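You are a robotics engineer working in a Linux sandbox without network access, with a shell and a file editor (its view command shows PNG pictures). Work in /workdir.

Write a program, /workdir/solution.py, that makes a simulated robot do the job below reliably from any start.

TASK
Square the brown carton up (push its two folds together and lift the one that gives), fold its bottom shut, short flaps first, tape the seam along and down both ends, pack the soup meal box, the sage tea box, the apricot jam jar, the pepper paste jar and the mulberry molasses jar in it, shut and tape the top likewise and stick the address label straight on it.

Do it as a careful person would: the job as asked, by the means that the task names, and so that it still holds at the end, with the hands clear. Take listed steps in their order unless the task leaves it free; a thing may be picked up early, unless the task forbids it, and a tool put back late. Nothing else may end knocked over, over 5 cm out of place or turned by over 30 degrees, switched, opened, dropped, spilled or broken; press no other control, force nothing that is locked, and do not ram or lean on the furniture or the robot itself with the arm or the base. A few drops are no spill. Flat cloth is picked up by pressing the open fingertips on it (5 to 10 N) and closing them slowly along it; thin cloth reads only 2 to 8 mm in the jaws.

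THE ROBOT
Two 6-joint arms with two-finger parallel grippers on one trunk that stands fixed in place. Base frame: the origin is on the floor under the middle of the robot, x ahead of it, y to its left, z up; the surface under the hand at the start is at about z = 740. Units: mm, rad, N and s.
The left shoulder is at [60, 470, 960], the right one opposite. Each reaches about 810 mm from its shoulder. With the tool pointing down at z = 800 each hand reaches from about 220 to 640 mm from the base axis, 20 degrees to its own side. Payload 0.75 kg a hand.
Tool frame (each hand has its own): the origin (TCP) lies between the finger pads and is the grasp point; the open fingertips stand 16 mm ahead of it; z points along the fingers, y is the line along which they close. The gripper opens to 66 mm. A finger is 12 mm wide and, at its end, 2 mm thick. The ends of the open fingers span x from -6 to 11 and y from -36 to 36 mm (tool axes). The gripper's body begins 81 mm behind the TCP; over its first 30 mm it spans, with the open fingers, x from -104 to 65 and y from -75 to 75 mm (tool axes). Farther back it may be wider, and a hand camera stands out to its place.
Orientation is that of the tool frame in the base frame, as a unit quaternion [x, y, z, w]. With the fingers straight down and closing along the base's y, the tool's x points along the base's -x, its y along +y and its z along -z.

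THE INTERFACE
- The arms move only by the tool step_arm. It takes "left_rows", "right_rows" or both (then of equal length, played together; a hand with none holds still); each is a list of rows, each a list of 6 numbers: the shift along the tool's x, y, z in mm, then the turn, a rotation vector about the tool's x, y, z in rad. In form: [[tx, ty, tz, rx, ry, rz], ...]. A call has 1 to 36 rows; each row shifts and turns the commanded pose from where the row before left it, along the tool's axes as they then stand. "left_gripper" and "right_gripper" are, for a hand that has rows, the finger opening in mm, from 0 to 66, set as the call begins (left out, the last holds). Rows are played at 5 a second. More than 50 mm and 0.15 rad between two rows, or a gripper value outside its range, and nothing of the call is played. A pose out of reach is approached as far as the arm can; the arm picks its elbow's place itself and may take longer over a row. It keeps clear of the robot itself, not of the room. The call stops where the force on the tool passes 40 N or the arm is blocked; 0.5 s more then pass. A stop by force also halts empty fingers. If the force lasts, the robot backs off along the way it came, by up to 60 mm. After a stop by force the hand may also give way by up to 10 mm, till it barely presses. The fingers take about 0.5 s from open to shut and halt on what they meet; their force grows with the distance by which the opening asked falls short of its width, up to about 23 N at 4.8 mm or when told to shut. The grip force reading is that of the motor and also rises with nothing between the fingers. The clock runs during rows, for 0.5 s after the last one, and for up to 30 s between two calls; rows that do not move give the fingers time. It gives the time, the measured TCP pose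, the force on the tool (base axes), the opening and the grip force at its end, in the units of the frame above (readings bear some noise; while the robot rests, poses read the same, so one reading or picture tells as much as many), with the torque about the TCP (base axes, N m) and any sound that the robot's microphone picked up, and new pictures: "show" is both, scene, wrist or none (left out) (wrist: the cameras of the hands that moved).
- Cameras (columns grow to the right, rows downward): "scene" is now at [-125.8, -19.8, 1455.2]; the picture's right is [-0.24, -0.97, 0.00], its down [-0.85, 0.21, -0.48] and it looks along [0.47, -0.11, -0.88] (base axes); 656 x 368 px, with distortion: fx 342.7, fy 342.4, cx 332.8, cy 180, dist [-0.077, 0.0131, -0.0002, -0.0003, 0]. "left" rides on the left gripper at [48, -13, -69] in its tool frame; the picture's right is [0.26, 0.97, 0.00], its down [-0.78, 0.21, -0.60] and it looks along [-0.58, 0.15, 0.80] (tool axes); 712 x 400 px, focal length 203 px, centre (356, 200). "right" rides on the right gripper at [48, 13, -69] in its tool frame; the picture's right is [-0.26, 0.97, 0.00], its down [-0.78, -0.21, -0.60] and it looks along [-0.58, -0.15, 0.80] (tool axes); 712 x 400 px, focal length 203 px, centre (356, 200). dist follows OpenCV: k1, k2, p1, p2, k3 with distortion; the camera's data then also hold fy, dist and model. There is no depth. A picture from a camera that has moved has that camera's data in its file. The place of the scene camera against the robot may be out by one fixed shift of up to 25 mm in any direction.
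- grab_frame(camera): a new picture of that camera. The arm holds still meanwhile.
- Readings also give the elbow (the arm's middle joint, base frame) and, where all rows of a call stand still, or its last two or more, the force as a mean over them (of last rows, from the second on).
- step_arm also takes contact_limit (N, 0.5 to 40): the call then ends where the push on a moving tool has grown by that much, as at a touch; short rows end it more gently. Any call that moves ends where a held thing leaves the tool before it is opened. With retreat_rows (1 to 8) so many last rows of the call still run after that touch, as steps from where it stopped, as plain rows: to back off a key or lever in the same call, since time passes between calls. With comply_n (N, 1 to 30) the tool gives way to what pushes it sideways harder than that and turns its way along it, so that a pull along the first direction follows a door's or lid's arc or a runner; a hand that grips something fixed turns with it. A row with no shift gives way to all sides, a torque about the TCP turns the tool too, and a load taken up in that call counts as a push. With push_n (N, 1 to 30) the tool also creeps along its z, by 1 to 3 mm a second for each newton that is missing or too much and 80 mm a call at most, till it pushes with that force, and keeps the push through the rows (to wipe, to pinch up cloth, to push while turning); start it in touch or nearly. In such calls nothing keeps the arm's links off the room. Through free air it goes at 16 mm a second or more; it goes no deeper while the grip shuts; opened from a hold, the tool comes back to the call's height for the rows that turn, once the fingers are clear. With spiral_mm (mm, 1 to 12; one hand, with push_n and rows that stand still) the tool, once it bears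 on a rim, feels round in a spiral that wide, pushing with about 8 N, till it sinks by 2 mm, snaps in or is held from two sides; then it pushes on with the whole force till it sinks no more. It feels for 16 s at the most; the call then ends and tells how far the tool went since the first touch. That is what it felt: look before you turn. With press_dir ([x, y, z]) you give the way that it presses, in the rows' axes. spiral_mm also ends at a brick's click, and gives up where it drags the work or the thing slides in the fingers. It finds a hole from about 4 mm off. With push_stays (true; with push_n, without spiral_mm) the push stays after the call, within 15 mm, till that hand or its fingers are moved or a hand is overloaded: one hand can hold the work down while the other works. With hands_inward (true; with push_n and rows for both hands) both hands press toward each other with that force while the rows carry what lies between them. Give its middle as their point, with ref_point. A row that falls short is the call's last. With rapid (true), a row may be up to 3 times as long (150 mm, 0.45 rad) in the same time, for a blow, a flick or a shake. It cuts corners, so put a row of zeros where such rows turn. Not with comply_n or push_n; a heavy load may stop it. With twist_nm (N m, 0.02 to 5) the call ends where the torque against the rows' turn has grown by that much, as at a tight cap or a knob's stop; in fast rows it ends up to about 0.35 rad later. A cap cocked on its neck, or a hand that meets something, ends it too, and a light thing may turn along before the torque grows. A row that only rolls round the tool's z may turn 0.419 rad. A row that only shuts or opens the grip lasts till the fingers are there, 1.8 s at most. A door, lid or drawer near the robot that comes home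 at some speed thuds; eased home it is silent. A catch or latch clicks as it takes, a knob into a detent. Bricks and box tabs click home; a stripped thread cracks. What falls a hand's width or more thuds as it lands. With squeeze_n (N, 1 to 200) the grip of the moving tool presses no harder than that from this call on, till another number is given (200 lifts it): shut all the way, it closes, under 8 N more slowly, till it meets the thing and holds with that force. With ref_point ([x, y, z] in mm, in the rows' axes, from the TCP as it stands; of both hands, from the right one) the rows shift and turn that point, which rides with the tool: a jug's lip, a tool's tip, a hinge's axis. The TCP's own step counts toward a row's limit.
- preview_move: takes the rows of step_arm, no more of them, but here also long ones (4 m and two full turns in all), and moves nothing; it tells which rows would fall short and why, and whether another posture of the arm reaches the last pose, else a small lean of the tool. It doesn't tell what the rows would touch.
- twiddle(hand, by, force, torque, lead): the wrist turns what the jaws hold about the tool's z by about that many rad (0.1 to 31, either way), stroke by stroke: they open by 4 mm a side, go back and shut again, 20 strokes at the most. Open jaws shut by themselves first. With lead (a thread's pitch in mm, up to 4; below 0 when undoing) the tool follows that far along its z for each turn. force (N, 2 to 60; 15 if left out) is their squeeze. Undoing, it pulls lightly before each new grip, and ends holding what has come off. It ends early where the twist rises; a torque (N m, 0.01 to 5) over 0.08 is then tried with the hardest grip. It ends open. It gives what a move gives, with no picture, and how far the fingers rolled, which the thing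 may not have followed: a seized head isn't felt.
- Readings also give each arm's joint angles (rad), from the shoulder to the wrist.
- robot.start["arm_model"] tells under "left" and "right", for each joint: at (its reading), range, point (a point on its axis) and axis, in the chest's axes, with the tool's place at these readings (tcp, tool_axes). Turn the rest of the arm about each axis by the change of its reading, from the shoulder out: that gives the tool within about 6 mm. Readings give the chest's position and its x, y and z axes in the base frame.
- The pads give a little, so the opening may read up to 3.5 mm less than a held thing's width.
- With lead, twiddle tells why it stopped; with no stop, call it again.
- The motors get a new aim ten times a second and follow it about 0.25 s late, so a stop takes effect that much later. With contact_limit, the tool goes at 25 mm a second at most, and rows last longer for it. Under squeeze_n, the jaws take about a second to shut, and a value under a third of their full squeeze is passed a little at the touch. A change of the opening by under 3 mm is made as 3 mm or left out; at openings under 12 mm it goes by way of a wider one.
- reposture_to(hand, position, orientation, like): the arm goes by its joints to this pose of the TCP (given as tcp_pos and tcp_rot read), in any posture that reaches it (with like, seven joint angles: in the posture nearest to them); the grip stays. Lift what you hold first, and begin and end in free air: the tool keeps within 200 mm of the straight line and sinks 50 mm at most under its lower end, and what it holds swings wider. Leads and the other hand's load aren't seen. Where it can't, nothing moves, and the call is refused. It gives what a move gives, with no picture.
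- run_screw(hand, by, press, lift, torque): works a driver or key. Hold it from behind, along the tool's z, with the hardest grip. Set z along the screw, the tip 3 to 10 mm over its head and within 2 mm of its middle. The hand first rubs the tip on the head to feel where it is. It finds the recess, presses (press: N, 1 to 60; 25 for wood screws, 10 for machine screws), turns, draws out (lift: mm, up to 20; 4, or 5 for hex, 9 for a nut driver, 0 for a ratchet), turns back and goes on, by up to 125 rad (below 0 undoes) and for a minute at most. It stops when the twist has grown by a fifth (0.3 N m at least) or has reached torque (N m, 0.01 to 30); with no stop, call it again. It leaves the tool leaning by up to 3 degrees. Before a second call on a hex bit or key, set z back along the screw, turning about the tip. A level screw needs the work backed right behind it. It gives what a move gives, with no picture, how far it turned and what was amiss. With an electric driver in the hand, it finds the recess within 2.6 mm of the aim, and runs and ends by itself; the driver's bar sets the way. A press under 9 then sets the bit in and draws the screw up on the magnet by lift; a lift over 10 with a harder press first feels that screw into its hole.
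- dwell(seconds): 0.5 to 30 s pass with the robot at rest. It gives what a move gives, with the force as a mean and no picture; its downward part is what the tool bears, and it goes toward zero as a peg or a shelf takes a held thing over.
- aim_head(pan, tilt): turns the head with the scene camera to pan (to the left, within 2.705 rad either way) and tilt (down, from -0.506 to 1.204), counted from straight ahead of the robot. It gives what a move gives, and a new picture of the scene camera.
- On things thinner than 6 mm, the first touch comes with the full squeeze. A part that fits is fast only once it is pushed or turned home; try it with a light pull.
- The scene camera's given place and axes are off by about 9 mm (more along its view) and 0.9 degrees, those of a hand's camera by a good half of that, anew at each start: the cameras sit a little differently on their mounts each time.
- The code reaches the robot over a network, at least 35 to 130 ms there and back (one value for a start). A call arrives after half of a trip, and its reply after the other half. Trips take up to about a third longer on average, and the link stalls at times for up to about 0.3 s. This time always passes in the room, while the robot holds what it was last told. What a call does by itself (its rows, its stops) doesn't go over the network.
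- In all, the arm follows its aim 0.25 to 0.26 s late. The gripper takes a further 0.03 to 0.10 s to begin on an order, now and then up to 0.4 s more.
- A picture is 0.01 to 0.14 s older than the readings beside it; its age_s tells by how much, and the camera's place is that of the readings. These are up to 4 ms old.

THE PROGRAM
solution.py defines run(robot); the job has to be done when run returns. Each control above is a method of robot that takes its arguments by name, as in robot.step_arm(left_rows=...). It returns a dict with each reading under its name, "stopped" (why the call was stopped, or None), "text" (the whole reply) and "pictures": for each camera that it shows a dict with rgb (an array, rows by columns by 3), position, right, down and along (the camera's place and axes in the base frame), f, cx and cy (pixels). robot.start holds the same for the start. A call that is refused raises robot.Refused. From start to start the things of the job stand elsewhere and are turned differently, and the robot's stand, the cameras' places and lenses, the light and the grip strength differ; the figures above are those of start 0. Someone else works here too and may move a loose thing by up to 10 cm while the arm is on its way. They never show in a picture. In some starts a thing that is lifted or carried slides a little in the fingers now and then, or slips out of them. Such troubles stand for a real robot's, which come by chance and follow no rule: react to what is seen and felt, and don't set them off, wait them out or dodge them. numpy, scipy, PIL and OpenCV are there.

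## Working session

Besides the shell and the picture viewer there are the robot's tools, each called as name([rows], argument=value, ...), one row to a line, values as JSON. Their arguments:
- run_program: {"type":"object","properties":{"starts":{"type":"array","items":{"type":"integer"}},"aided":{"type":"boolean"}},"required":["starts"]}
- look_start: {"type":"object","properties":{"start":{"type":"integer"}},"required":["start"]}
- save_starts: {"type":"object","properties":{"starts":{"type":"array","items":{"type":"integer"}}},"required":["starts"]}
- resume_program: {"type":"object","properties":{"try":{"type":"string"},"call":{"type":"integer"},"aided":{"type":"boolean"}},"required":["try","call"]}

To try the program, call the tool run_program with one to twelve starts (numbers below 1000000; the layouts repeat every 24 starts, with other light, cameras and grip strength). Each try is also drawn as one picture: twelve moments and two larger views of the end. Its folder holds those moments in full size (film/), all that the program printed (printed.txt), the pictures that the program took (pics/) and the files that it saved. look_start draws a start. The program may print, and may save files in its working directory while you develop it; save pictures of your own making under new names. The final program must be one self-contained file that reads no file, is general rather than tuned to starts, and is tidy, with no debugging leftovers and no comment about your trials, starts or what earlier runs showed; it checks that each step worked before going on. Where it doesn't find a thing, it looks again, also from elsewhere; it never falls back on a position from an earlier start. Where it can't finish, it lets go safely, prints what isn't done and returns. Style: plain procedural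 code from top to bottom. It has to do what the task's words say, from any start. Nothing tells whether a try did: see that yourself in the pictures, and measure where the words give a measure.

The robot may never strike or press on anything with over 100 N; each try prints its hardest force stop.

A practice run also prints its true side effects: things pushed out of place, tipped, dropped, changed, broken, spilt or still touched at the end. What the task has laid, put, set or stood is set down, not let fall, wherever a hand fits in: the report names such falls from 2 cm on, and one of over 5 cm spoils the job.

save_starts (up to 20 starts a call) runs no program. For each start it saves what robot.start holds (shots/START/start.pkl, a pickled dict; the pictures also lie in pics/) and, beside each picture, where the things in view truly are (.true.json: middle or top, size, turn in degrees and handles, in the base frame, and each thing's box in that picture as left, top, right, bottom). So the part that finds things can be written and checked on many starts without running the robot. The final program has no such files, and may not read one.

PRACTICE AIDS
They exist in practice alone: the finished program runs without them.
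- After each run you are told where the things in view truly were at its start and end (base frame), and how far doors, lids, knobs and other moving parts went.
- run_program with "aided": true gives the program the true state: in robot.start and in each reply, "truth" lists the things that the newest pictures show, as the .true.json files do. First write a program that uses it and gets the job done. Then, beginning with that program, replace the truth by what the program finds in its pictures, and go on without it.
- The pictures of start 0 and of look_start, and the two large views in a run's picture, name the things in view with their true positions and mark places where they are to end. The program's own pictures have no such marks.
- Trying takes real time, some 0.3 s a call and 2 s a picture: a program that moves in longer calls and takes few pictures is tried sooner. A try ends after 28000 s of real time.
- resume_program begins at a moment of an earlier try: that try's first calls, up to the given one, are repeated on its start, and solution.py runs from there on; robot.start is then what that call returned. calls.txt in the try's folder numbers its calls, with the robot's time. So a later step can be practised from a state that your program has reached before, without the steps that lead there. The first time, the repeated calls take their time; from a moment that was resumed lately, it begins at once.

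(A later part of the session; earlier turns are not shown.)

View /workdir/tmp/m.png

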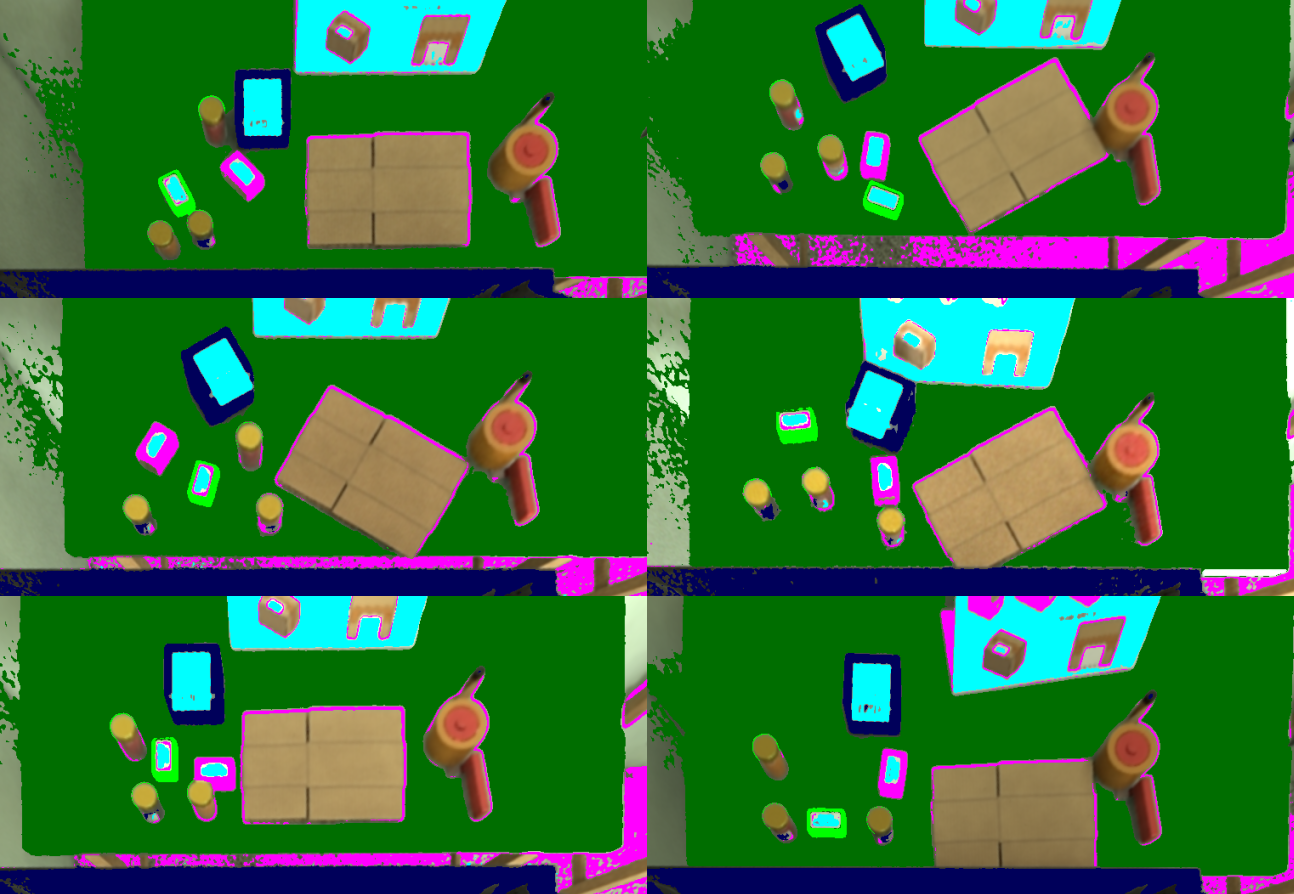

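```bash
cd /workdir; ls; wc -l src/*.py dev/*.py; cat src/a_base.py
```

```text
dev
dry.py
m
mont.py
pics
runs
shots
solution.py
src
start0
tmp
z
  330 src/a_base.py
  214 src/b_see.py
   91 src/c_survey.py
    8 src/z_run.py
   56 dev/edge.py
   93 dev/harness.py
  140 dev/job.py
   47 dev/kin.py
   25 dev/lay.py
  169 dev/mot.py
   21 dev/survey0.py
   33 dev/vis.py
 1227 total
"""Square up a flat carton, tape its bottom, pack it, tape its top and label it.

Units are mm and N; angles are in degrees, except for joints and rows. A pose is a pair of
position and rotation matrix in the base frame. The joint readings are calibrated against the
cameras first, and all poses in this file are true poses.
"""
import itertools
import re
from types import SimpleNamespace

import cv2
import numpy as np
from scipy.spatial.transform import Rotation

SIDE = {'left': 1, 'right': -1}
TABLE = 740

UPPER_ARM, FOREARM, HAND, CRANK = 305.9, 300.0, 199.7, 0.1974
JOINT_RANGE = np.array([[-3.054, 3.054], [-1.815, 1.222], [0.035, 3.106],
                        [-3.054, 3.054], [-1.832, 2.199], [-3.054, 3.054]])
STIFFNESS = np.array([85, 230, 190, 45, 120, 20.0])  # N m per rad

state = SimpleNamespace()


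class Trouble(Exception):
    """A step did not work."""


# ---------------------------------------------------------------- geometry

def vec(*values):
    return np.array(values, float)


def unit(v):
    return v / np.linalg.norm(v, axis=-1, keepdims=True)


def sin(angle):
    return np.sin(np.radians(angle))


def cos(angle):
    return np.cos(np.radians(angle))


def heading(v):
    return np.degrees(np.arctan2(v[1], v[0]))


def wrap(angle, period=360):
    return (angle + period / 2) % period - period / 2


def rot_x(angle):
    c, s = cos(angle), sin(angle)
    return np.array([[1, 0, 0], [0, c, -s], [0, s, c]])


def rot_y(angle):
    c, s = cos(angle), sin(angle)
    return np.array([[c, 0, s], [0, 1, 0], [-s, 0, c]])


def rot_z(angle):
    c, s = cos(angle), sin(angle)
    return np.array([[c, -s, 0], [s, c, 0], [0, 0, 1]])


def turn_of(matrix):
    return Rotation.from_matrix(matrix).as_rotvec()


def matrix_of(turn):
    return Rotation.from_rotvec(turn).as_matrix()


def facing(yaw, pitch=0, roll=0):
    """Tool axes whose fingers lean from straight down toward yaw; unrolled, the camera is below."""
    return rot_z(yaw) @ rot_y(180 - pitch) @ rot_z(roll)


def tip_at(point, axes):
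    """The pose that has the fingertips at a point."""
    return point - 16 * axes[:, 2], axes


def shifted(pose, by):
    return pose[0] + by, pose[1]


def raised(pose, height):
    return shifted(pose, vec(0, 0, height))


def between(a, b, part):
    return a[0] + part * (b[0] - a[0]), a[1] @ matrix_of(part * turn_of(a[1].T @ b[1]))


# ---------------------------------------------------------------- the arms

def shoulder(hand):
    return vec(60, 470 * SIDE[hand], 960)


def forward(hand, joints):
    """The tool's pose at these joint angles."""
    q = np.degrees(joints + vec(0, CRANK, -CRANK, 0, 0, 0))
    mirror = -SIDE[hand]
    upper = rot_z(mirror * q[0]) @ rot_y(q[1])
    fore = upper @ rot_y(q[2])
    axes = fore @ rot_z(mirror * q[3]) @ rot_y(q[4]) @ rot_z(mirror * q[5])
    return shoulder(hand) + UPPER_ARM * upper[:, 2] + FOREARM * fore[:, 2] + HAND * axes[:, 2], axes


def inverse(hand, pose, near=None):
    """Joint angles for a pose, with the wrist's posture nearest to near; None if out of reach."""
    wrist = pose[0] - HAND * pose[1][:, 2] - shoulder(hand)
    reach = np.linalg.norm(wrist)
    if not 60 < reach < UPPER_ARM + FOREARM - 1:
        return None
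    pan = np.arctan2(wrist[1], wrist[0])
    tilt = np.arccos(wrist[2] / reach)
    tilt -= np.arccos((UPPER_ARM ** 2 + reach ** 2 - FOREARM ** 2) / (2 * UPPER_ARM * reach))
    bend = np.arccos((reach ** 2 - UPPER_ARM ** 2 - FOREARM ** 2) / (2 * UPPER_ARM * FOREARM))
    m = (rot_z(np.degrees(pan)) @ rot_y(np.degrees(tilt + bend))).T @ pose[1]
    a, b, c = np.arctan2(m[1, 2], m[0, 2]), np.arccos(np.clip(m[2, 2], -1, 1)), np.arctan2(m[2, 1], -m[2, 0])
    mirror = vec(-1, 1, 1, -1, 1, -1) if hand == 'left' else 1
    plain = vec(pan, tilt - CRANK, bend + CRANK, a, b, c) * mirror
    flipped = wrap(vec(pan, tilt - CRANK, bend + CRANK, a + np.pi, -b, c + np.pi), 2 * np.pi) * mirror
    if near is None or np.abs(plain - near).sum() < np.abs(flipped - near).sum():
        return plain
    return flipped


def joint_room(joints):
    """How far the nearest joint is from its stop."""
    if joints is None:
        return -1
    return min((joints - JOINT_RANGE[:, 0]).min(), (JOINT_RANGE[:, 1] - joints).min())


def joint_readings(hand):
    return np.delete(state.reply[hand + '_joint angles'], 2)


def joints_now(hand):
    return joint_readings(hand) + state.errors[hand][:6]


def pose_now(hand):
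    return forward(hand, joints_now(hand))


def pose_reading(hand):
    return vec(*state.reply[hand + '_tcp_pos']), Rotation.from_quat(state.reply[hand + '_tcp_rot']).as_matrix()


def opening(hand):
    return state.reply[hand + '_gripper_width']


def pressing(hand, pose, force, point=None):
    """The command under which the soft arm, standing at pose, exerts a force at a point."""
    joints = inverse(hand, pose, joints_now(hand))
    if joints is None:
        raise Trouble(f'a place is out of the {hand} arm\'s reach')
    local = np.zeros(3) if point is None else pose[1].T @ (point - pose[0])
    moved = [forward(hand, joints + 1e-5 * axis) for axis in np.eye(6)]
    levers = np.array([p + axes @ local - pose[0] - pose[1] @ local for p, axes in moved]) / 1e-2
    return forward(hand, joints + levers @ force / STIFFNESS)


# ---------------------------------------------------------------- keeping clear

def hull(pose, width=66):
    """Points on the outside of a hand."""
    half = width / 2
    points = [(x * (6 + 24 * t), y * (half + 3 + 29 * t), 16 - 82 * t)
              for t in np.linspace(0, 1, 5) for x in (-1, 0, 1) for y in (-1, 1)]
    points += itertools.product((-22, 22), range(-75, 76, 25), (-81, -110))
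    points += [(x, y, z) for x, z in ((45, -66), (68, -78), (72, -105)) for y in (-35, 0, 35)]
    points += itertools.product((-60, -104), (-15, 15), (-86, -125))
    points += itertools.product((-40, 40), (-40, 40), (-150, -200, -240))
    return pose[0] + np.array(points) @ pose[1].T


def block(middle, yaw, half, top):
    """An upright block on the table."""
    return SimpleNamespace(middle=vec(*middle[:2], 0), yaw=yaw, half=vec(*half), top=top)


def beside(points, thing):
    """How far points lie from a block, seen from above."""
    return (np.abs((points - thing.middle) @ rot_z(thing.yaw))[..., :2] - thing.half).max(-1)


def clearance(points, but=()):
    """The least distance of these points from the known things."""
    least = np.inf
    for name, thing in state.things.items():
        if name not in but:
            least = min(least, np.maximum(beside(points, thing), points[:, 2] - thing.top).min())
    return least


# ---------------------------------------------------------------- moving

def call(control, **arguments):
    reply = getattr(state.robot, control)(**arguments)
    if 'time_s' in reply:
        state.reply = reply
    return reply


def lay_out(ways, step, turn):
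    """Cut the ways of both hands into poses that lie one row apart."""
    paths = {hand: [state.aim[hand]] for hand in ways}
    for ends in zip(*ways.values()):
        legs = [(paths[hand][-1], end) for hand, end in zip(ways, ends)]
        rows = max(max(np.linalg.norm(b[0] - a[0]) / step, np.linalg.norm(turn_of(a[1].T @ b[1])) / turn)
                   for a, b in legs)
        for hand, (a, b) in zip(ways, legs):
            paths[hand] += [between(a, b, part) for part in np.linspace(0, 1, int(rows) + 2)[1:]]
    return paths


def as_read(hand, path):
    """The path as the arm's own readings would give it."""
    joints = joints_now(hand)
    orders = [state.order[hand]]
    for pose in path[1:]:
        joints = inverse(hand, pose, joints)
        if joints is None or joint_room(joints - state.errors[hand][:6]) < 0.01:
            raise Trouble(f'a place is out of the {hand} arm\'s reach')
        orders.append(forward(hand, joints - state.errors[hand][:6]))
    return orders


def move(ways, step=40, turn=0.12, wait=0, grip=None, **options):
    """Move hands through poses ({hand: pose or list of poses}); tells why it stopped, if it did."""
    ways = {hand: [way] if isinstance(way, tuple) else list(way) for hand, way in ways.items()}
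    paths = {hand: path + path[-1:] * wait for hand, path in lay_out(ways, step, turn).items()}
    orders = {hand: as_read(hand, path) for hand, path in paths.items()}
    for hand in ways if grip is not None else ():
        options[hand + '_gripper'] = grip[hand] if isinstance(grip, dict) else grip
    count = len(next(iter(paths.values()))) - 1
    for first in range(0, count, 36):
        last = min(first + 36, count)
        for hand, poses in orders.items():
            options[hand + '_rows'] = [np.r_[a[1].T @ (b[0] - a[0]), turn_of(a[1].T @ b[1])].tolist()
                                       for a, b in itertools.pairwise(poses[first:last + 1])]
        reply = call('step_arm', **options)
        for hand in ways:
            state.aim[hand], state.order[hand] = paths[hand][last], orders[hand][last]
        if reply['stopped']:
            for hand in ways:
                note_stop(hand, paths[hand][first:], orders[hand][first:], reply)
            return reply['stopped']
    return None


def note_stop(hand, path, orders, reply):
    """Work out where the command lies after a call has ended early."""
    row = re.search(r'in row (\d+)', reply['text'])
    if row and 'on the row\'s line' in reply['text']:
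        k = int(row.group(1))
        along = orders[k][0] - orders[k - 1][0]
        part = (pose_reading(hand)[0] - orders[k - 1][0]) @ along / max(along @ along, 1e-6)
        state.aim[hand] = between(path[k - 1], path[k], part)
        state.order[hand] = between(orders[k - 1], orders[k], part)
    else:
        state.aim[hand], state.order[hand] = pose_now(hand), pose_reading(hand)


def go(hand, way, **options):
    return move({hand: way}, **options)


def nudge(hand, by, **options):
    return go(hand, shifted(state.aim[hand], vec(*by)), **options)


def set_grip(hand, width, **options):
    return go(hand, state.aim[hand], grip=width, wait=3, **options)


def settle(hand, pose, within=2):
    """Work off the soft arm's lag behind a pose that it has been sent to."""
    for _ in range(3):
        lag = pose[0] - pose_now(hand)[0]
        if np.abs(lag).max() < within:
            break
        nudge(hand, np.clip(lag, -15, 15))


def swing(hand, joints):
    """Go to these joint angles, all joints together."""
    read = joints - state.errors[hand][:6]
    position, axes = forward(hand, read)
    call('reposture_to', hand=hand, position=position.tolist(), like=np.insert(read, 2, 0).tolist(),
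         orientation=Rotation.from_matrix(axes).as_quat().tolist())
    state.aim[hand], state.order[hand] = forward(hand, joints), (position, axes)


def travel(hand, pose, near=None):
    """Take an empty hand to a pose, over whatever stands in between."""
    start, end = joints_now(hand), inverse(hand, pose, near)
    if end is None or joint_room(end - state.errors[hand][:6]) < 0.01:
        raise Trouble(f'a place is out of the {hand} arm\'s reach')
    wanted = min(30, *(clearance(hull(forward(hand, joints))) - 5 for joints in (start, end)))
    routes = [[start, end]]
    for lift in (0.15, 0.3, 0.5, 0.7):
        up = vec(0, -lift, 0, 0, 0, 0)
        routes += [[start, (start + end) / 2 + up, end], [start, start + up, end + up, end]]

    def room(route):
        return min(clearance(hull(forward(hand, a + part * (b - a))))
                   for a, b in itertools.pairwise(route) for part in np.linspace(0, 1, 16))

    route = next((route for route in routes if room(route) >= wanted), None) or max(routes, key=room)
    for joints in route[1:]:
        swing(hand, joints)


def park(*hands):
    """Take hands out of the scene camera's view of the table."""
    for hand in hands:
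        travel(hand, (vec(230, 540 * SIDE[hand], 1080), facing(20 * SIDE[hand], 15)))
```

```bash
cd /workdir; cat src/b_see.py src/c_survey.py src/z_run.py dev/harness.py solution.py
```

```text
# ---------------------------------------------------------------- cameras

TABLE_COLOUR = vec(120, 145, 110)


def camera(shot):
    """A picture with its camera's true place, by the calibration in force."""
    if shot.name == 'scene':
        errors = state.errors['scene']
        position, axes, zoom = shot.position + errors[:3], matrix_of(errors[3:6]) @ shot.axes, 1 + errors[6]
    else:
        errors = state.errors[shot.name]
        read, true = forward(shot.name, shot.joints), forward(shot.name, shot.joints + errors[:6])
        position = true[0] + true[1] @ (read[1].T @ (shot.position - read[0]) + errors[6:9])
        axes, zoom = true[1] @ matrix_of(errors[9:]) @ read[1].T @ shot.axes, 1
    return SimpleNamespace(shot=shot, position=position, axes=axes, focal=shot.focal * zoom)


def look(name='scene'):
    """Take a picture, with its colours brought to a standard light."""
    if name != 'scene':
        call('dwell', seconds=0.5)
    data = call('grab_frame', camera=name)['pictures'][name]
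    view = camera(SimpleNamespace(
        name=name, rgb=cv2.GaussianBlur(np.float32(data['rgb']), (0, 0), 0.7),
        joints=None if name == 'scene' else joint_readings(name),
        position=vec(*data['position']), axes=np.column_stack([data['right'], data['down'], data['along']]),
        focal=vec(data['f'], data.get('fy', data['f'])), centre=vec(data['cx'], data['cy']),
        lens=data.get('dist', (0, 0))[:2]))
    if name not in state.gains:
        state.gains[name] = np.float32(TABLE_COLOUR / table_colour(view))
    view.shot.rgb *= state.gains[name]
    return view


def table_colour(view):
    spots = np.stack(np.meshgrid(range(300, 620, 8), range(-650, 330, 8), [TABLE]), -1)[:, :, 0]
    rgb = colours(view, project(view, spots)).reshape(-1, 3)
    rgb = rgb[rgb[:, 1] > 0.55 * np.percentile(rgb[:, 1], 90)]
    green = rgb[:, 1] / (rgb[:, 0] + 1)
    return np.median(rgb[green > np.percentile(green, 90) - 0.1], axis=0)


def bulge(view, flat):
    square = np.minimum((flat ** 2).sum(-1, keepdims=True), 3)
    return 1 + square * (view.shot.lens[0] + square * view.shot.lens[1])


def project(view, points):
    local = (points - view.position) @ view.axes
    flat = local[..., :2] / np.maximum(local[..., 2:], 5)
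    return flat * bulge(view, flat) * view.focal + view.shot.centre


def on_level(view, pixels, height):
    """Where the rays through these pixels meet a level plane."""
    flat = seen = (pixels - view.shot.centre) / view.focal
    for _ in range(8):
        flat = seen / bulge(view, flat)
    rays = flat @ view.axes[:, :2].T + view.axes[:, 2]
    return view.position + rays * (height - view.position[2]) / np.minimum(rays[..., 2:], -1e-3)


def colours(view, pixels):
    """The colours at a two-dimensional array of pixels; black outside the picture."""
    return cv2.remap(view.shot.rgb, np.float32(pixels - 0.5), None, cv2.INTER_LINEAR)


def looking(hand, eye, target, up):
    """The pose that has a hand's camera at eye and shows the target beyond the fingertips."""
    s = SIDE[hand]
    along = unit(vec(-0.38, 0.10 * s, 0.92))
    right = unit(np.cross(vec(-0.78, 0.21 * s, -0.60), along))
    ahead = unit(target - eye)
    across = unit(np.cross(up, ahead))
    axes = np.column_stack([across, np.cross(ahead, across), ahead]) @ np.vstack([right, np.cross(along, right), along])
    return eye - axes @ vec(48, -13 * s, -69), axes


# ---------------------------------------------------------------- finding things

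def paint(red=(-1, 1), blue=(-1, 1), bright=(0, 9999), contrast=(1, 1, 1)):
    """A class of colours, and the blend of channels in which it stands out from the table."""
    return SimpleNamespace(low=vec(red[0], blue[0], bright[0]), high=vec(red[1], blue[1], bright[1]),
                           contrast=vec(*contrast))


CARD = paint((0.015, 0.10), (-0.175, -0.06), (130, 700), (1, -0.83, 0))
GOLD = paint((0, 0.10), (-0.4, -0.18), contrast=(1, 0, -1.1))
RED = paint((0.21, 1), contrast=(1, -0.83, 0))
TAPE = paint((0.09, 0.2), (-0.4, -0.12), contrast=(1, -0.83, 0))
CREAM = paint((-0.03, 0.025), (-0.125, -0.055), (280, 9999), (1, -0.83, 0))
SAGE = paint((-0.12, -0.02), (-0.4, -0.125), contrast=(0, 0.76, -1))
WHITE = paint((-0.045, 0.02), (-0.075, 0.05), (470, 9999))
PAPER = paint((-0.05, 0.03), (-0.045, 0.05), (430, 9999))
BLACK = paint((-0.05, 0.04), (-0.05, 0.08), (0, 330))


def shows(rgb, colour):
    total = rgb.sum(-1)
    tint = np.stack([(rgb[..., 0] - rgb[..., 1]) / (total + 20), (rgb[..., 2] - rgb[..., 1]) / (total + 20), total], -1)
    return ((tint >= colour.low) & (tint <= colour.high)).all(-1)


def plan(view, height, middle=(450, -130), reach=(300, 680)):
    """The picture as a map of a level plane, 2 mm to a cell: the cells' places and their colours."""
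    x, y = (np.arange(m - r, m + r + 1, 2) for m, r in zip(middle, reach))
    places = np.stack(np.meshgrid(x, y, [height], indexing='ij'), -1)[:, :, 0]
    return places, colours(view, project(view, places))


def best_place(places, worth, size, yaws):
    """Where an oblong covers the most worth and has the least around it: (x, y, yaw) and the score."""
    radius = int(np.hypot(*size) / 4) + 6
    cells = 2.0 * np.stack(np.mgrid[-radius:radius + 1, -radius:radius + 1], -1)
    best = None, -np.inf
    for yaw in yaws:
        outside = (np.abs(cells @ rot_z(yaw)[:2, :2]) - vec(*size) / 2).max(-1)
        core, rim = outside < 0, (outside > 2) & (outside < 10)
        kernel = np.float32(core / core.sum() - 0.5 * rim / rim.sum())
        score = cv2.filter2D(np.float32(worth), -1, kernel, borderType=cv2.BORDER_CONSTANT)
        cell = np.unravel_index(score.argmax(), score.shape)
        if score[cell] > best[1]:
            best = vec(*places[cell][:2], yaw), score[cell]
    return best


def oblong(x, y, z):
    """A level face from the spans of x and y."""
    return np.array([(x[0], y[0], z), (x[1], y[0], z), (x[1], y[1], z), (x[0], y[1], z)], float)


def prism(base, height):
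    """The faces of an upright solid over a convex ring of points."""
    up, ring = vec(0, 0, height), np.vstack([base, base[:1]])
    sides = [(a, b, b + up, a + up) for a, b in itertools.pairwise(ring)]
    return np.array(sides + [ring[[0, k, k + 1, k + 2]] + up for k in range(1, len(base) - 1, 2)])


def circle(radius, z):
    return np.array([(radius * cos(a), radius * sin(a), z) for a in range(0, 360, 20)])


def placed(faces, x, y, yaw=0):
    return faces @ rot_z(yaw).T + vec(x, y, 0)


def outline(view, faces):
    """Points on the outline that these faces have in a picture, as blends of their corners."""
    corners = faces.reshape(-1, 3)
    cover = np.zeros(4 * np.array(view.shot.rgb.shape[:2]), np.uint8)
    for face in project(view, faces):
        cv2.fillConvexPoly(cover, np.int32(np.clip(4 * face, -20000, 20000)), 1)
    blends, ways = [], []
    for a in range(len(corners)):
        b = a + 1 if a % 4 < 3 else a - 3
        count = max(1, int(np.linalg.norm(corners[b] - corners[a]) / 8))
        for part in (np.arange(count) + 0.5) / count:
            blends.append(np.bincount([a, b], [1 - part, part], len(corners)))
            ways.append(corners[b] - corners[a])
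    blends = np.array(blends)
    points = blends @ corners
    pixels = project(view, points)
    normals = unit(project(view, points + 0.01 * np.array(ways)) - pixels + 1e-9)[:, ::-1] * vec(1, -1)
    sides = np.float32(4 * (pixels[:, None] + 0.6 * np.stack([normals, -normals], 1)))
    covered = np.int8(cv2.remap(cover, sides, None, cv2.INTER_NEAREST))
    outward = covered[:, 1] - covered[:, 0]
    keep = (outward != 0) & ((points - view.position) @ view.axes[:, 2] > 30)
    return blends[keep], pixels[keep], (normals * outward[:, None])[keep]


def find_edges(view, faces, colour, reach):
    """Look across an outline for where the thing's colour ends; what the robot hides is left out."""
    blends, pixels, outward = outline(view, faces)
    if not len(pixels):
        return SimpleNamespace(blends=blends, pixels=pixels, outward=outward, in_sight=0)
    steps = np.arange(-reach - 3, reach + 4)
    grid = pixels[:, None] + outward[:, None] * steps[:, None]
    rgb = np.mean([colours(view, grid + k * outward[:, None, ::-1] * vec(1, -1)) for k in (-1, 0, 1)], 0)
    level, inside, hidden = rgb @ colour.contrast, shows(rgb, colour), shows(rgb, BLACK)
    drop = level[:, 2:-4] - level[:, 4:-2]
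    within, beyond = inside[:, :-6] | inside[:, 1:-5], ~(inside | hidden)[:, 6:]
    score = drop * within * beyond * (1 - 0.3 * np.abs(steps[3:-3]) / reach)
    rows, best = np.arange(len(pixels)), np.clip(score.argmax(1), 1, 2 * reach - 1)
    before, peak, after = (drop[rows, best + k] for k in (-1, 0, 1))
    offset = best - reach + np.clip(0.5 * (before - after) / np.minimum(before - 2 * peak + after, -1e-3), -1, 1)
    found = score[rows, best] > 4
    return SimpleNamespace(blends=blends[found], pixels=(pixels + outward * offset[:, None])[found],
                           outward=outward[found], in_sight=(found | ~hidden.any(1)).sum())


def fit(model, guess, spread, reaches):
    """Adjust a model's figures till its outlines lie on the pictures' edges.

    model(figures) gives a list of (view, faces, colour); spread tells how far each figure may be from
    its guess. The result is the figures and the share of the outlines in sight that lies on an edge.
    """
    figures, spread = vec(*guess), vec(*spread)
    for reach in reaches:
        edges = [find_edges(*part, reach) for part in model(figures)]

        def misses(trial):
            return np.concatenate([((project(view, edge.blends @ faces.reshape(-1, 3)) - edge.pixels) * edge.outward).sum(1)
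                                   for (view, faces, _), edge in zip(model(trial), edges)])

        for _ in range(2):
            miss = misses(figures)
            slopes = np.array([misses(figures + 1e-3 * step) - miss for step in np.diag(spread)]) * 1e3
            weighted = slopes / (1 + (4 * miss / reach) ** 2) / max(1, 0.2 * reach) ** 2
            figures = figures - spread * np.linalg.solve(weighted @ slopes.T + np.eye(len(spread)),
                                                         weighted @ miss + (figures - guess) / spread)
    return figures, (np.abs(misses(figures)) < 0.6 * reach).sum() / max(12, sum(edge.in_sight for edge in edges))


# ---------------------------------------------------------------- survey and calibration

# The flat carton about the middle of its lower long wall; its folds lie at y = 110 and y = -260.
FLAT = np.concatenate([prism(oblong((-127.5, 127.5), (-108, 111), TABLE + 1), 3.5),
                       prism(oblong((-127.5, 127.5), (-261, -42), TABLE + 9.5), 3.5),
                       [oblong((-124, 124), (-42, 111), TABLE + 9) + np.outer((3, 3, -2.5, -2.5), (0, 0, 1))],
                       [oblong((-124, 124), (-261, -108), TABLE + 4) + np.outer((3.5, 3.5, -3, -3), (0, 0, 1))]])
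LID = prism(circle(26, TABLE + 50), 11)
GOODS = {'soup meal box': (52, 85, 28), 'sage tea box': (50, 80, 26), 'apricot jam jar': (52, 52, 61),
         'pepper paste jar': (52, 52, 61), 'mulberry molasses jar': (52, 52, 61)}
JARS = [name for name in GOODS if 'jar' in name]


def find_flat_carton(view):
    """x, y and yaw of the flat carton, or None."""
    places, rgb = plan(view, TABLE + 8)
    (x, y, yaw), score = best_place(places, shows(rgb, CARD), (254, 372), range(-60, 61, 5))
    figures, share = fit(lambda f: [(view, placed(FLAT, *f), CARD)], (x - 75 * sin(yaw), y + 75 * cos(yaw), yaw),
                         (30, 30, 8), (12, 6, 4))
    return figures if score > 0.4 and share > 0.4 else None


def shape_of(name):
    """The faces and the colour by which one of the goods is measured."""
    if name in JARS:
        return LID, GOLD
    width, length, height = GOODS[name]
    return prism(oblong((-width / 2, width / 2), (-length / 2, length / 2), TABLE), height), SAGE if 'tea' in name else CREAM


def find_good(view, name, near=None, but=()):
    """x, y and yaw of a box, or of any jar, that stands on the table clear of the things in but; or None."""
    size = GOODS[name]
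    places, rgb = plan(view, TABLE + size[2] - 2, *([] if near is None else [near[:2], (70, 70)]))
    faces, colour = shape_of(name)
    worth = 1.0 * shows(rgb, colour)
    if name not in JARS:
        other = SAGE if colour is CREAM else GOLD
        worth = np.maximum(worth * (1 if colour is CREAM else 2), 0.6 * shows(rgb, WHITE)) - 2.0 * shows(rgb, other)
    for thing in but:
        worth[beside(places, thing) < 0] = 0
    guess, score = best_place(places, worth, size[:2], [0] if name in JARS else range(-90, 90, 10))
    figures, share = fit(lambda f: [(view, placed(faces, *f), colour)], guess, (10, 10, 0.1 if name in JARS else 10),
                         (4, 3) if view.shot.name == 'scene' else (12, 6, 3))
    return (figures, score, share) if score > 0.3 else None


def viewpoints(hand, target, count):
    """Postures that show the target to a hand's camera and differ as much as they can."""
    choices = []
    for x, y, z, up in itertools.product(range(230, 500, 60), range(-560, 261, 80), (930, 1000, 1070), range(0, 360, 45)):
        distance = np.linalg.norm(vec(x, y, z) - target)
        if distance < min(2 * (z - TABLE), 420 + 40 * SIDE[hand]):
            pose = looking(hand, vec(x, y, z), target, rot_z(up)[:, 0])
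            joints, points = inverse(hand, pose), hull(pose)
            if (joint_room(joints) > 0.25 and joints[4] > 0.4 and abs(joints[3]) < 1.5
                    and points[:, 2].min() > TABLE + 140 and 150 < points[:, 0].min() and points[:, 0].max() < 560):
                choices.append(joints)
    chosen = choices[:1]
    while len(chosen) < count:
        gaps = np.linalg.norm((np.array(choices)[:, None] - chosen) * vec(2, 2, 2, 1.5, 2, 0.7), axis=2)
        chosen.append(choices[gaps.min(1).argmax()])
    return sorted(chosen, key=lambda joints: joints[5])


def calibrate():
    """Find the joints' zero errors and the cameras' mounting errors from views of the flat carton."""
    park('left', 'right')
    call('aim_head', pan=-0.25, tilt=0.93)
    shots = [look().shot]
    x, y, yaw = find_flat_carton(camera(shots[0]))
    for hand in SIDE:
        for joints in viewpoints(hand, vec(x, y, TABLE) - 75 * rot_z(yaw)[:, 1], 7):
            travel(hand, forward(hand, joints))
            shots.append(look(hand).shot)
        park(hand)

    def model(figures):
        state.errors = dict(zip(('scene', 'left', 'right'), np.split(figures[3:], (7, 19))))
        return [(camera(shot), placed(FLAT, *figures[:3]), CARD) for shot in shots]

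    arm = (0.02, 0.015, 0.015, 0.05, 0.035, 0.035, 4, 4, 5, 0.006, 0.006, 0.006)
    figures, hits = fit(model, (x, y, yaw, *np.zeros(31)), (25, 25, 3, 10, 10, 12, 0.01, 0.01, 0.01, 0.015, *arm, *arm),
                        (36, 20, 10, 5, 3, 3))
    model(figures)
    for hand in SIDE:
        state.aim[hand] = forward(hand, inverse(hand, state.order[hand]) + state.errors[hand][:6])
    state.flat = figures[:3]
    return hits


def start_up(robot):
    state.robot, state.reply, state.things, state.gains = robot, robot.start, {}, {}
    state.errors = {'left': np.zeros(12), 'right': np.zeros(12), 'scene': np.zeros(7)}
    state.aim = {hand: pose_now(hand) for hand in SIDE}
    state.order = {hand: pose_reading(hand) for hand in SIDE}
    state.things['unknown'] = block((450, 0), 0, (250, 900), TABLE + 80)
"""development only: loads src/*.py as one module, logs, checkpoints"""
import sys,glob,os,pickle,json,types,time,traceback,re
import numpy as np, cv2
np.set_printoptions(precision=1,suppress=True,linewidth=220)
def build(): return ''.join(open(f).read() for f in sorted(glob.glob('/workdir/src/*.py')))
m=types.ModuleType('main'); sys.modules['main']=m
for f in sorted(glob.glob('/workdir/src/*.py')): exec(compile(open(f).read(),f,'exec'),m.__dict__)
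from main import *
D=types.SimpleNamespace(n=0,truth={},fresh=[],verbose=False,log=None)
def T(n): return D.truth[n]
def C(n): return vec(*D.truth[n]['centre'])
def tsum():
    out=[]
    for t in D.fresh:
        n=t['name'].replace('brown carton','C')
        if 'moves' in t:
            if abs(t['now'])>1.5: out.append(n[2:].replace('bottom flap','B').replace('top flap','T').replace(' ','').replace('wall','W').replace('front','f').replace('back','b').replace('left','l').replace('right','r')+'%d'%t['now'])
        elif n=='C': out.append('C%s y%d t%d'%([int(x) for x in t['centre']],t['yaw'],t['tilt']))
    return ' '.join(sorted(out))
def say(*a):
    print(*a); D.log.write(' '.join(map(str,a))+'\n')
def note(*a): D.log.write(' '.join(map(str,a))+'\n')
class Proxy:
    def __init__(s,r): s.r=r; s.start=r.start; s.Refused=r.Refused
    def __getattr__(s,name):
        def f(**k):
            who=[x.name for x in traceback.extract_stack()[:-1] if '/src/' in x.filename and x.name not in('call','move','go','<lambda>')]
            D.n+=1
            try: r=getattr(s.r,name)(**k)
            except s.r.Refused as e: say('#%d REFUSED'%D.n,who,str(e)[:200]); raise
            if r.get('truth') is not None and r.get('pictures'):
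                D.fresh=r['truth']; D.truth.update({t['name']:t for t in r['truth']})
            rd=r if 'time_s' in r else state.reply
            for c,p in (r.get('pictures') or {}).items():
                cv2.imwrite(f'im/{D.n:03d}{c[0]}.png',p['rgb'][:,:,::-1])
                pickle.dump(dict(data={a:b for a,b in p.items() if a!='rgb'},read={a:b for a,b in rd.items() if a not in('pictures','truth','arm_model')},truth=r.get('truth'),known=dict(D.truth),errors=state.errors,things=state.things,gains=state.gains),open(f'im/{D.n:03d}{c[0]}.pkl','wb'))
            line='#%d %s'%(D.n,'.'.join(who[-2:]) or name)
            for h in SIDE:
                if h+'_rows' in k or k.get('hand')==h:
                    p=forward(h,np.delete(rd[h+'_joint angles'],2)+state.errors[h][:6])[0]
                    line+=' %s%s F%s w%.0f'%(h[0],p.round().astype(int),np.round(rd[h+'_ft_force']).astype(int),rd[h+'_gripper_width'])
            line+=''.join(' '+l for l in r['text'].split('\n') if l.startswith('heard'))
            if r.get('stopped'): line+=' STOP '+str(r['stopped'])[:70]
            if r.get('pictures'): line+=' '+tsum()
            odd=r.get('stopped') and 'as much as was asked' not in r['text']
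            (say if odd or (D.verbose and name!='dwell') else note)(line)
            return r
        return f
def checkpoint(name):
    d={k:v for k,v in vars(state).items() if k not in('robot','reply')}
    pickle.dump(dict(state=d,n=D.n,truth=D.truth,t=state.reply['time_s'],q=np.r_[joint_readings('left'),joint_readings('right')]),open('st/%04d.pkl'%D.n,'wb'))
    say('== %s: call %d'%(name,D.n))
def begin(robot,verbose=False):
    os.makedirs('im',exist_ok=True); os.makedirs('st',exist_ok=True); D.log=open('log.txt','w',buffering=1); D.verbose=verbose
    m.start_up(Proxy(robot)); D.n=0
    D.truth={t['name']:t for t in robot.start.get('truth') or []}
    if robot.start['time_s']>0:
        q=np.r_[joint_readings('left'),joint_readings('right')]
        for f in sorted(glob.glob('/workdir/runs/*/st/*.pkl'),reverse=True):
            if int(f.split('/')[3][:3])<76: continue
            s=pickle.load(open(f,'rb'))
            if abs(s['t']-robot.start['time_s'])<0.6 and np.abs(s['q']-q).max()<0.01:
                vars(state).update(s['state']); D.n=s['n']; D.truth=s['truth']; return
        raise SystemExit('no checkpoint')
def steps(*fs):
    for f in fs:
        f,*a=f if isinstance(f,tuple) else (f,)
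        t=time.process_time()
        try: f(*a)
        except Exception as e:
            say('FAILED',f.__name__,repr(e),[(x.name,x.lineno) for x in traceback.extract_tb(e.__traceback__)][1:]); checkpoint('failed'); look(); return False
        checkpoint(f.__name__+' %.0fs'%(time.process_time()-t))
    return True
def load(f):
    """offline: a saved picture as a view"""
    d=pickle.load(open(f[:-4]+'.pkl','rb')); name={'s':'scene','l':'left','r':'right'}[f[-5]]
    class R:
        def grab_frame(s,camera): return dict(d['read'],pictures={name:dict(d['data'],rgb=cv2.imread(f)[:,:,::-1])})
        def dwell(s,**k): return d['read']
    state.robot=R(); state.reply=d['read']; state.errors=d['errors']; state.things=d['things']; D.truth=d['known']; D.fresh=d['truth'] or []
    if d.get('gains'): state.gains=dict(d['gains'])
    elif getattr(D,'dir',None)!=os.path.dirname(f): state.gains={}
    D.dir=os.path.dirname(f)
    return look(name)
def bgr(v): return np.uint8(np.clip(v.shot.rgb[:,:,::-1],0,255)).copy()
def sheet(ims,cols,scale=1,name='/workdir/tmp/m.png'):
    ims=[cv2.resize(i,None,fx=scale,fy=scale,interpolation=cv2.INTER_AREA if scale<1 else cv2.INTER_CUBIC) for i in ims]
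    H,Wd=max(i.shape[0] for i in ims),max(i.shape[1] for i in ims); ims=[np.pad(i,((0,H-i.shape[0]),(0,Wd-i.shape[1]),(0,0))) for i in ims]
    ims+=[ims[0]*0]*(-len(ims)%cols); cv2.imwrite(name,np.vstack([np.hstack(ims[i:i+cols]) for i in range(0,len(ims),cols)]))
def dots(im,v,P,col=(0,255,255),s=1):
    for u in project(v,np.reshape(P,(-1,3)))*s:
        if 0<=u[0]<im.shape[1] and 0<=u[1]<im.shape[0]: im[int(u[1]),int(u[0])]=col
def pics(run,pat='*'): return sorted(glob.glob('/workdir/runs/%s/im/%s.png'%(run,pat)))
import sys; sys.path.insert(0,'/workdir/dev')
from harness import *
def cal():
    hits=calibrate(); t=T('brown carton') if 'brown carton' in D.truth else None
    say('flat',state.flat,t and (t['centre'],t['yaw']),[int(100*h.mean()) for h in hits])
    for h in SIDE: say(h,np.degrees(state.errors[h][:6]),state.errors[h][6:9])
    say('scene',state.errors['scene']*vec(1,1,1,57,57,57,100)); look()
def hover():
    for n in ('soup meal box','sage tea box','apricot jam jar','pepper paste jar','mulberry molasses jar','address label'):
        p=C(n)+vec(0,0,105)
        for lean in range(0,60,5):
            P=(p,facing(heading(p-shoulder('left')),lean))
            if joint_room(inverse('left',P))>0.15 and inverse('left',P)[2]>0.6: break
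        travel('left',P); look('left')
    park('left')
    p=vec(*T('red tape gun')['handles'][0]) if 'red tape gun' in D.truth else vec(360,-580,770)
    travel('right',(p+vec(8,0,110),facing(10,15))); look('right'); park('right')
def run(robot):
    begin(robot); steps(cal,hover)
```

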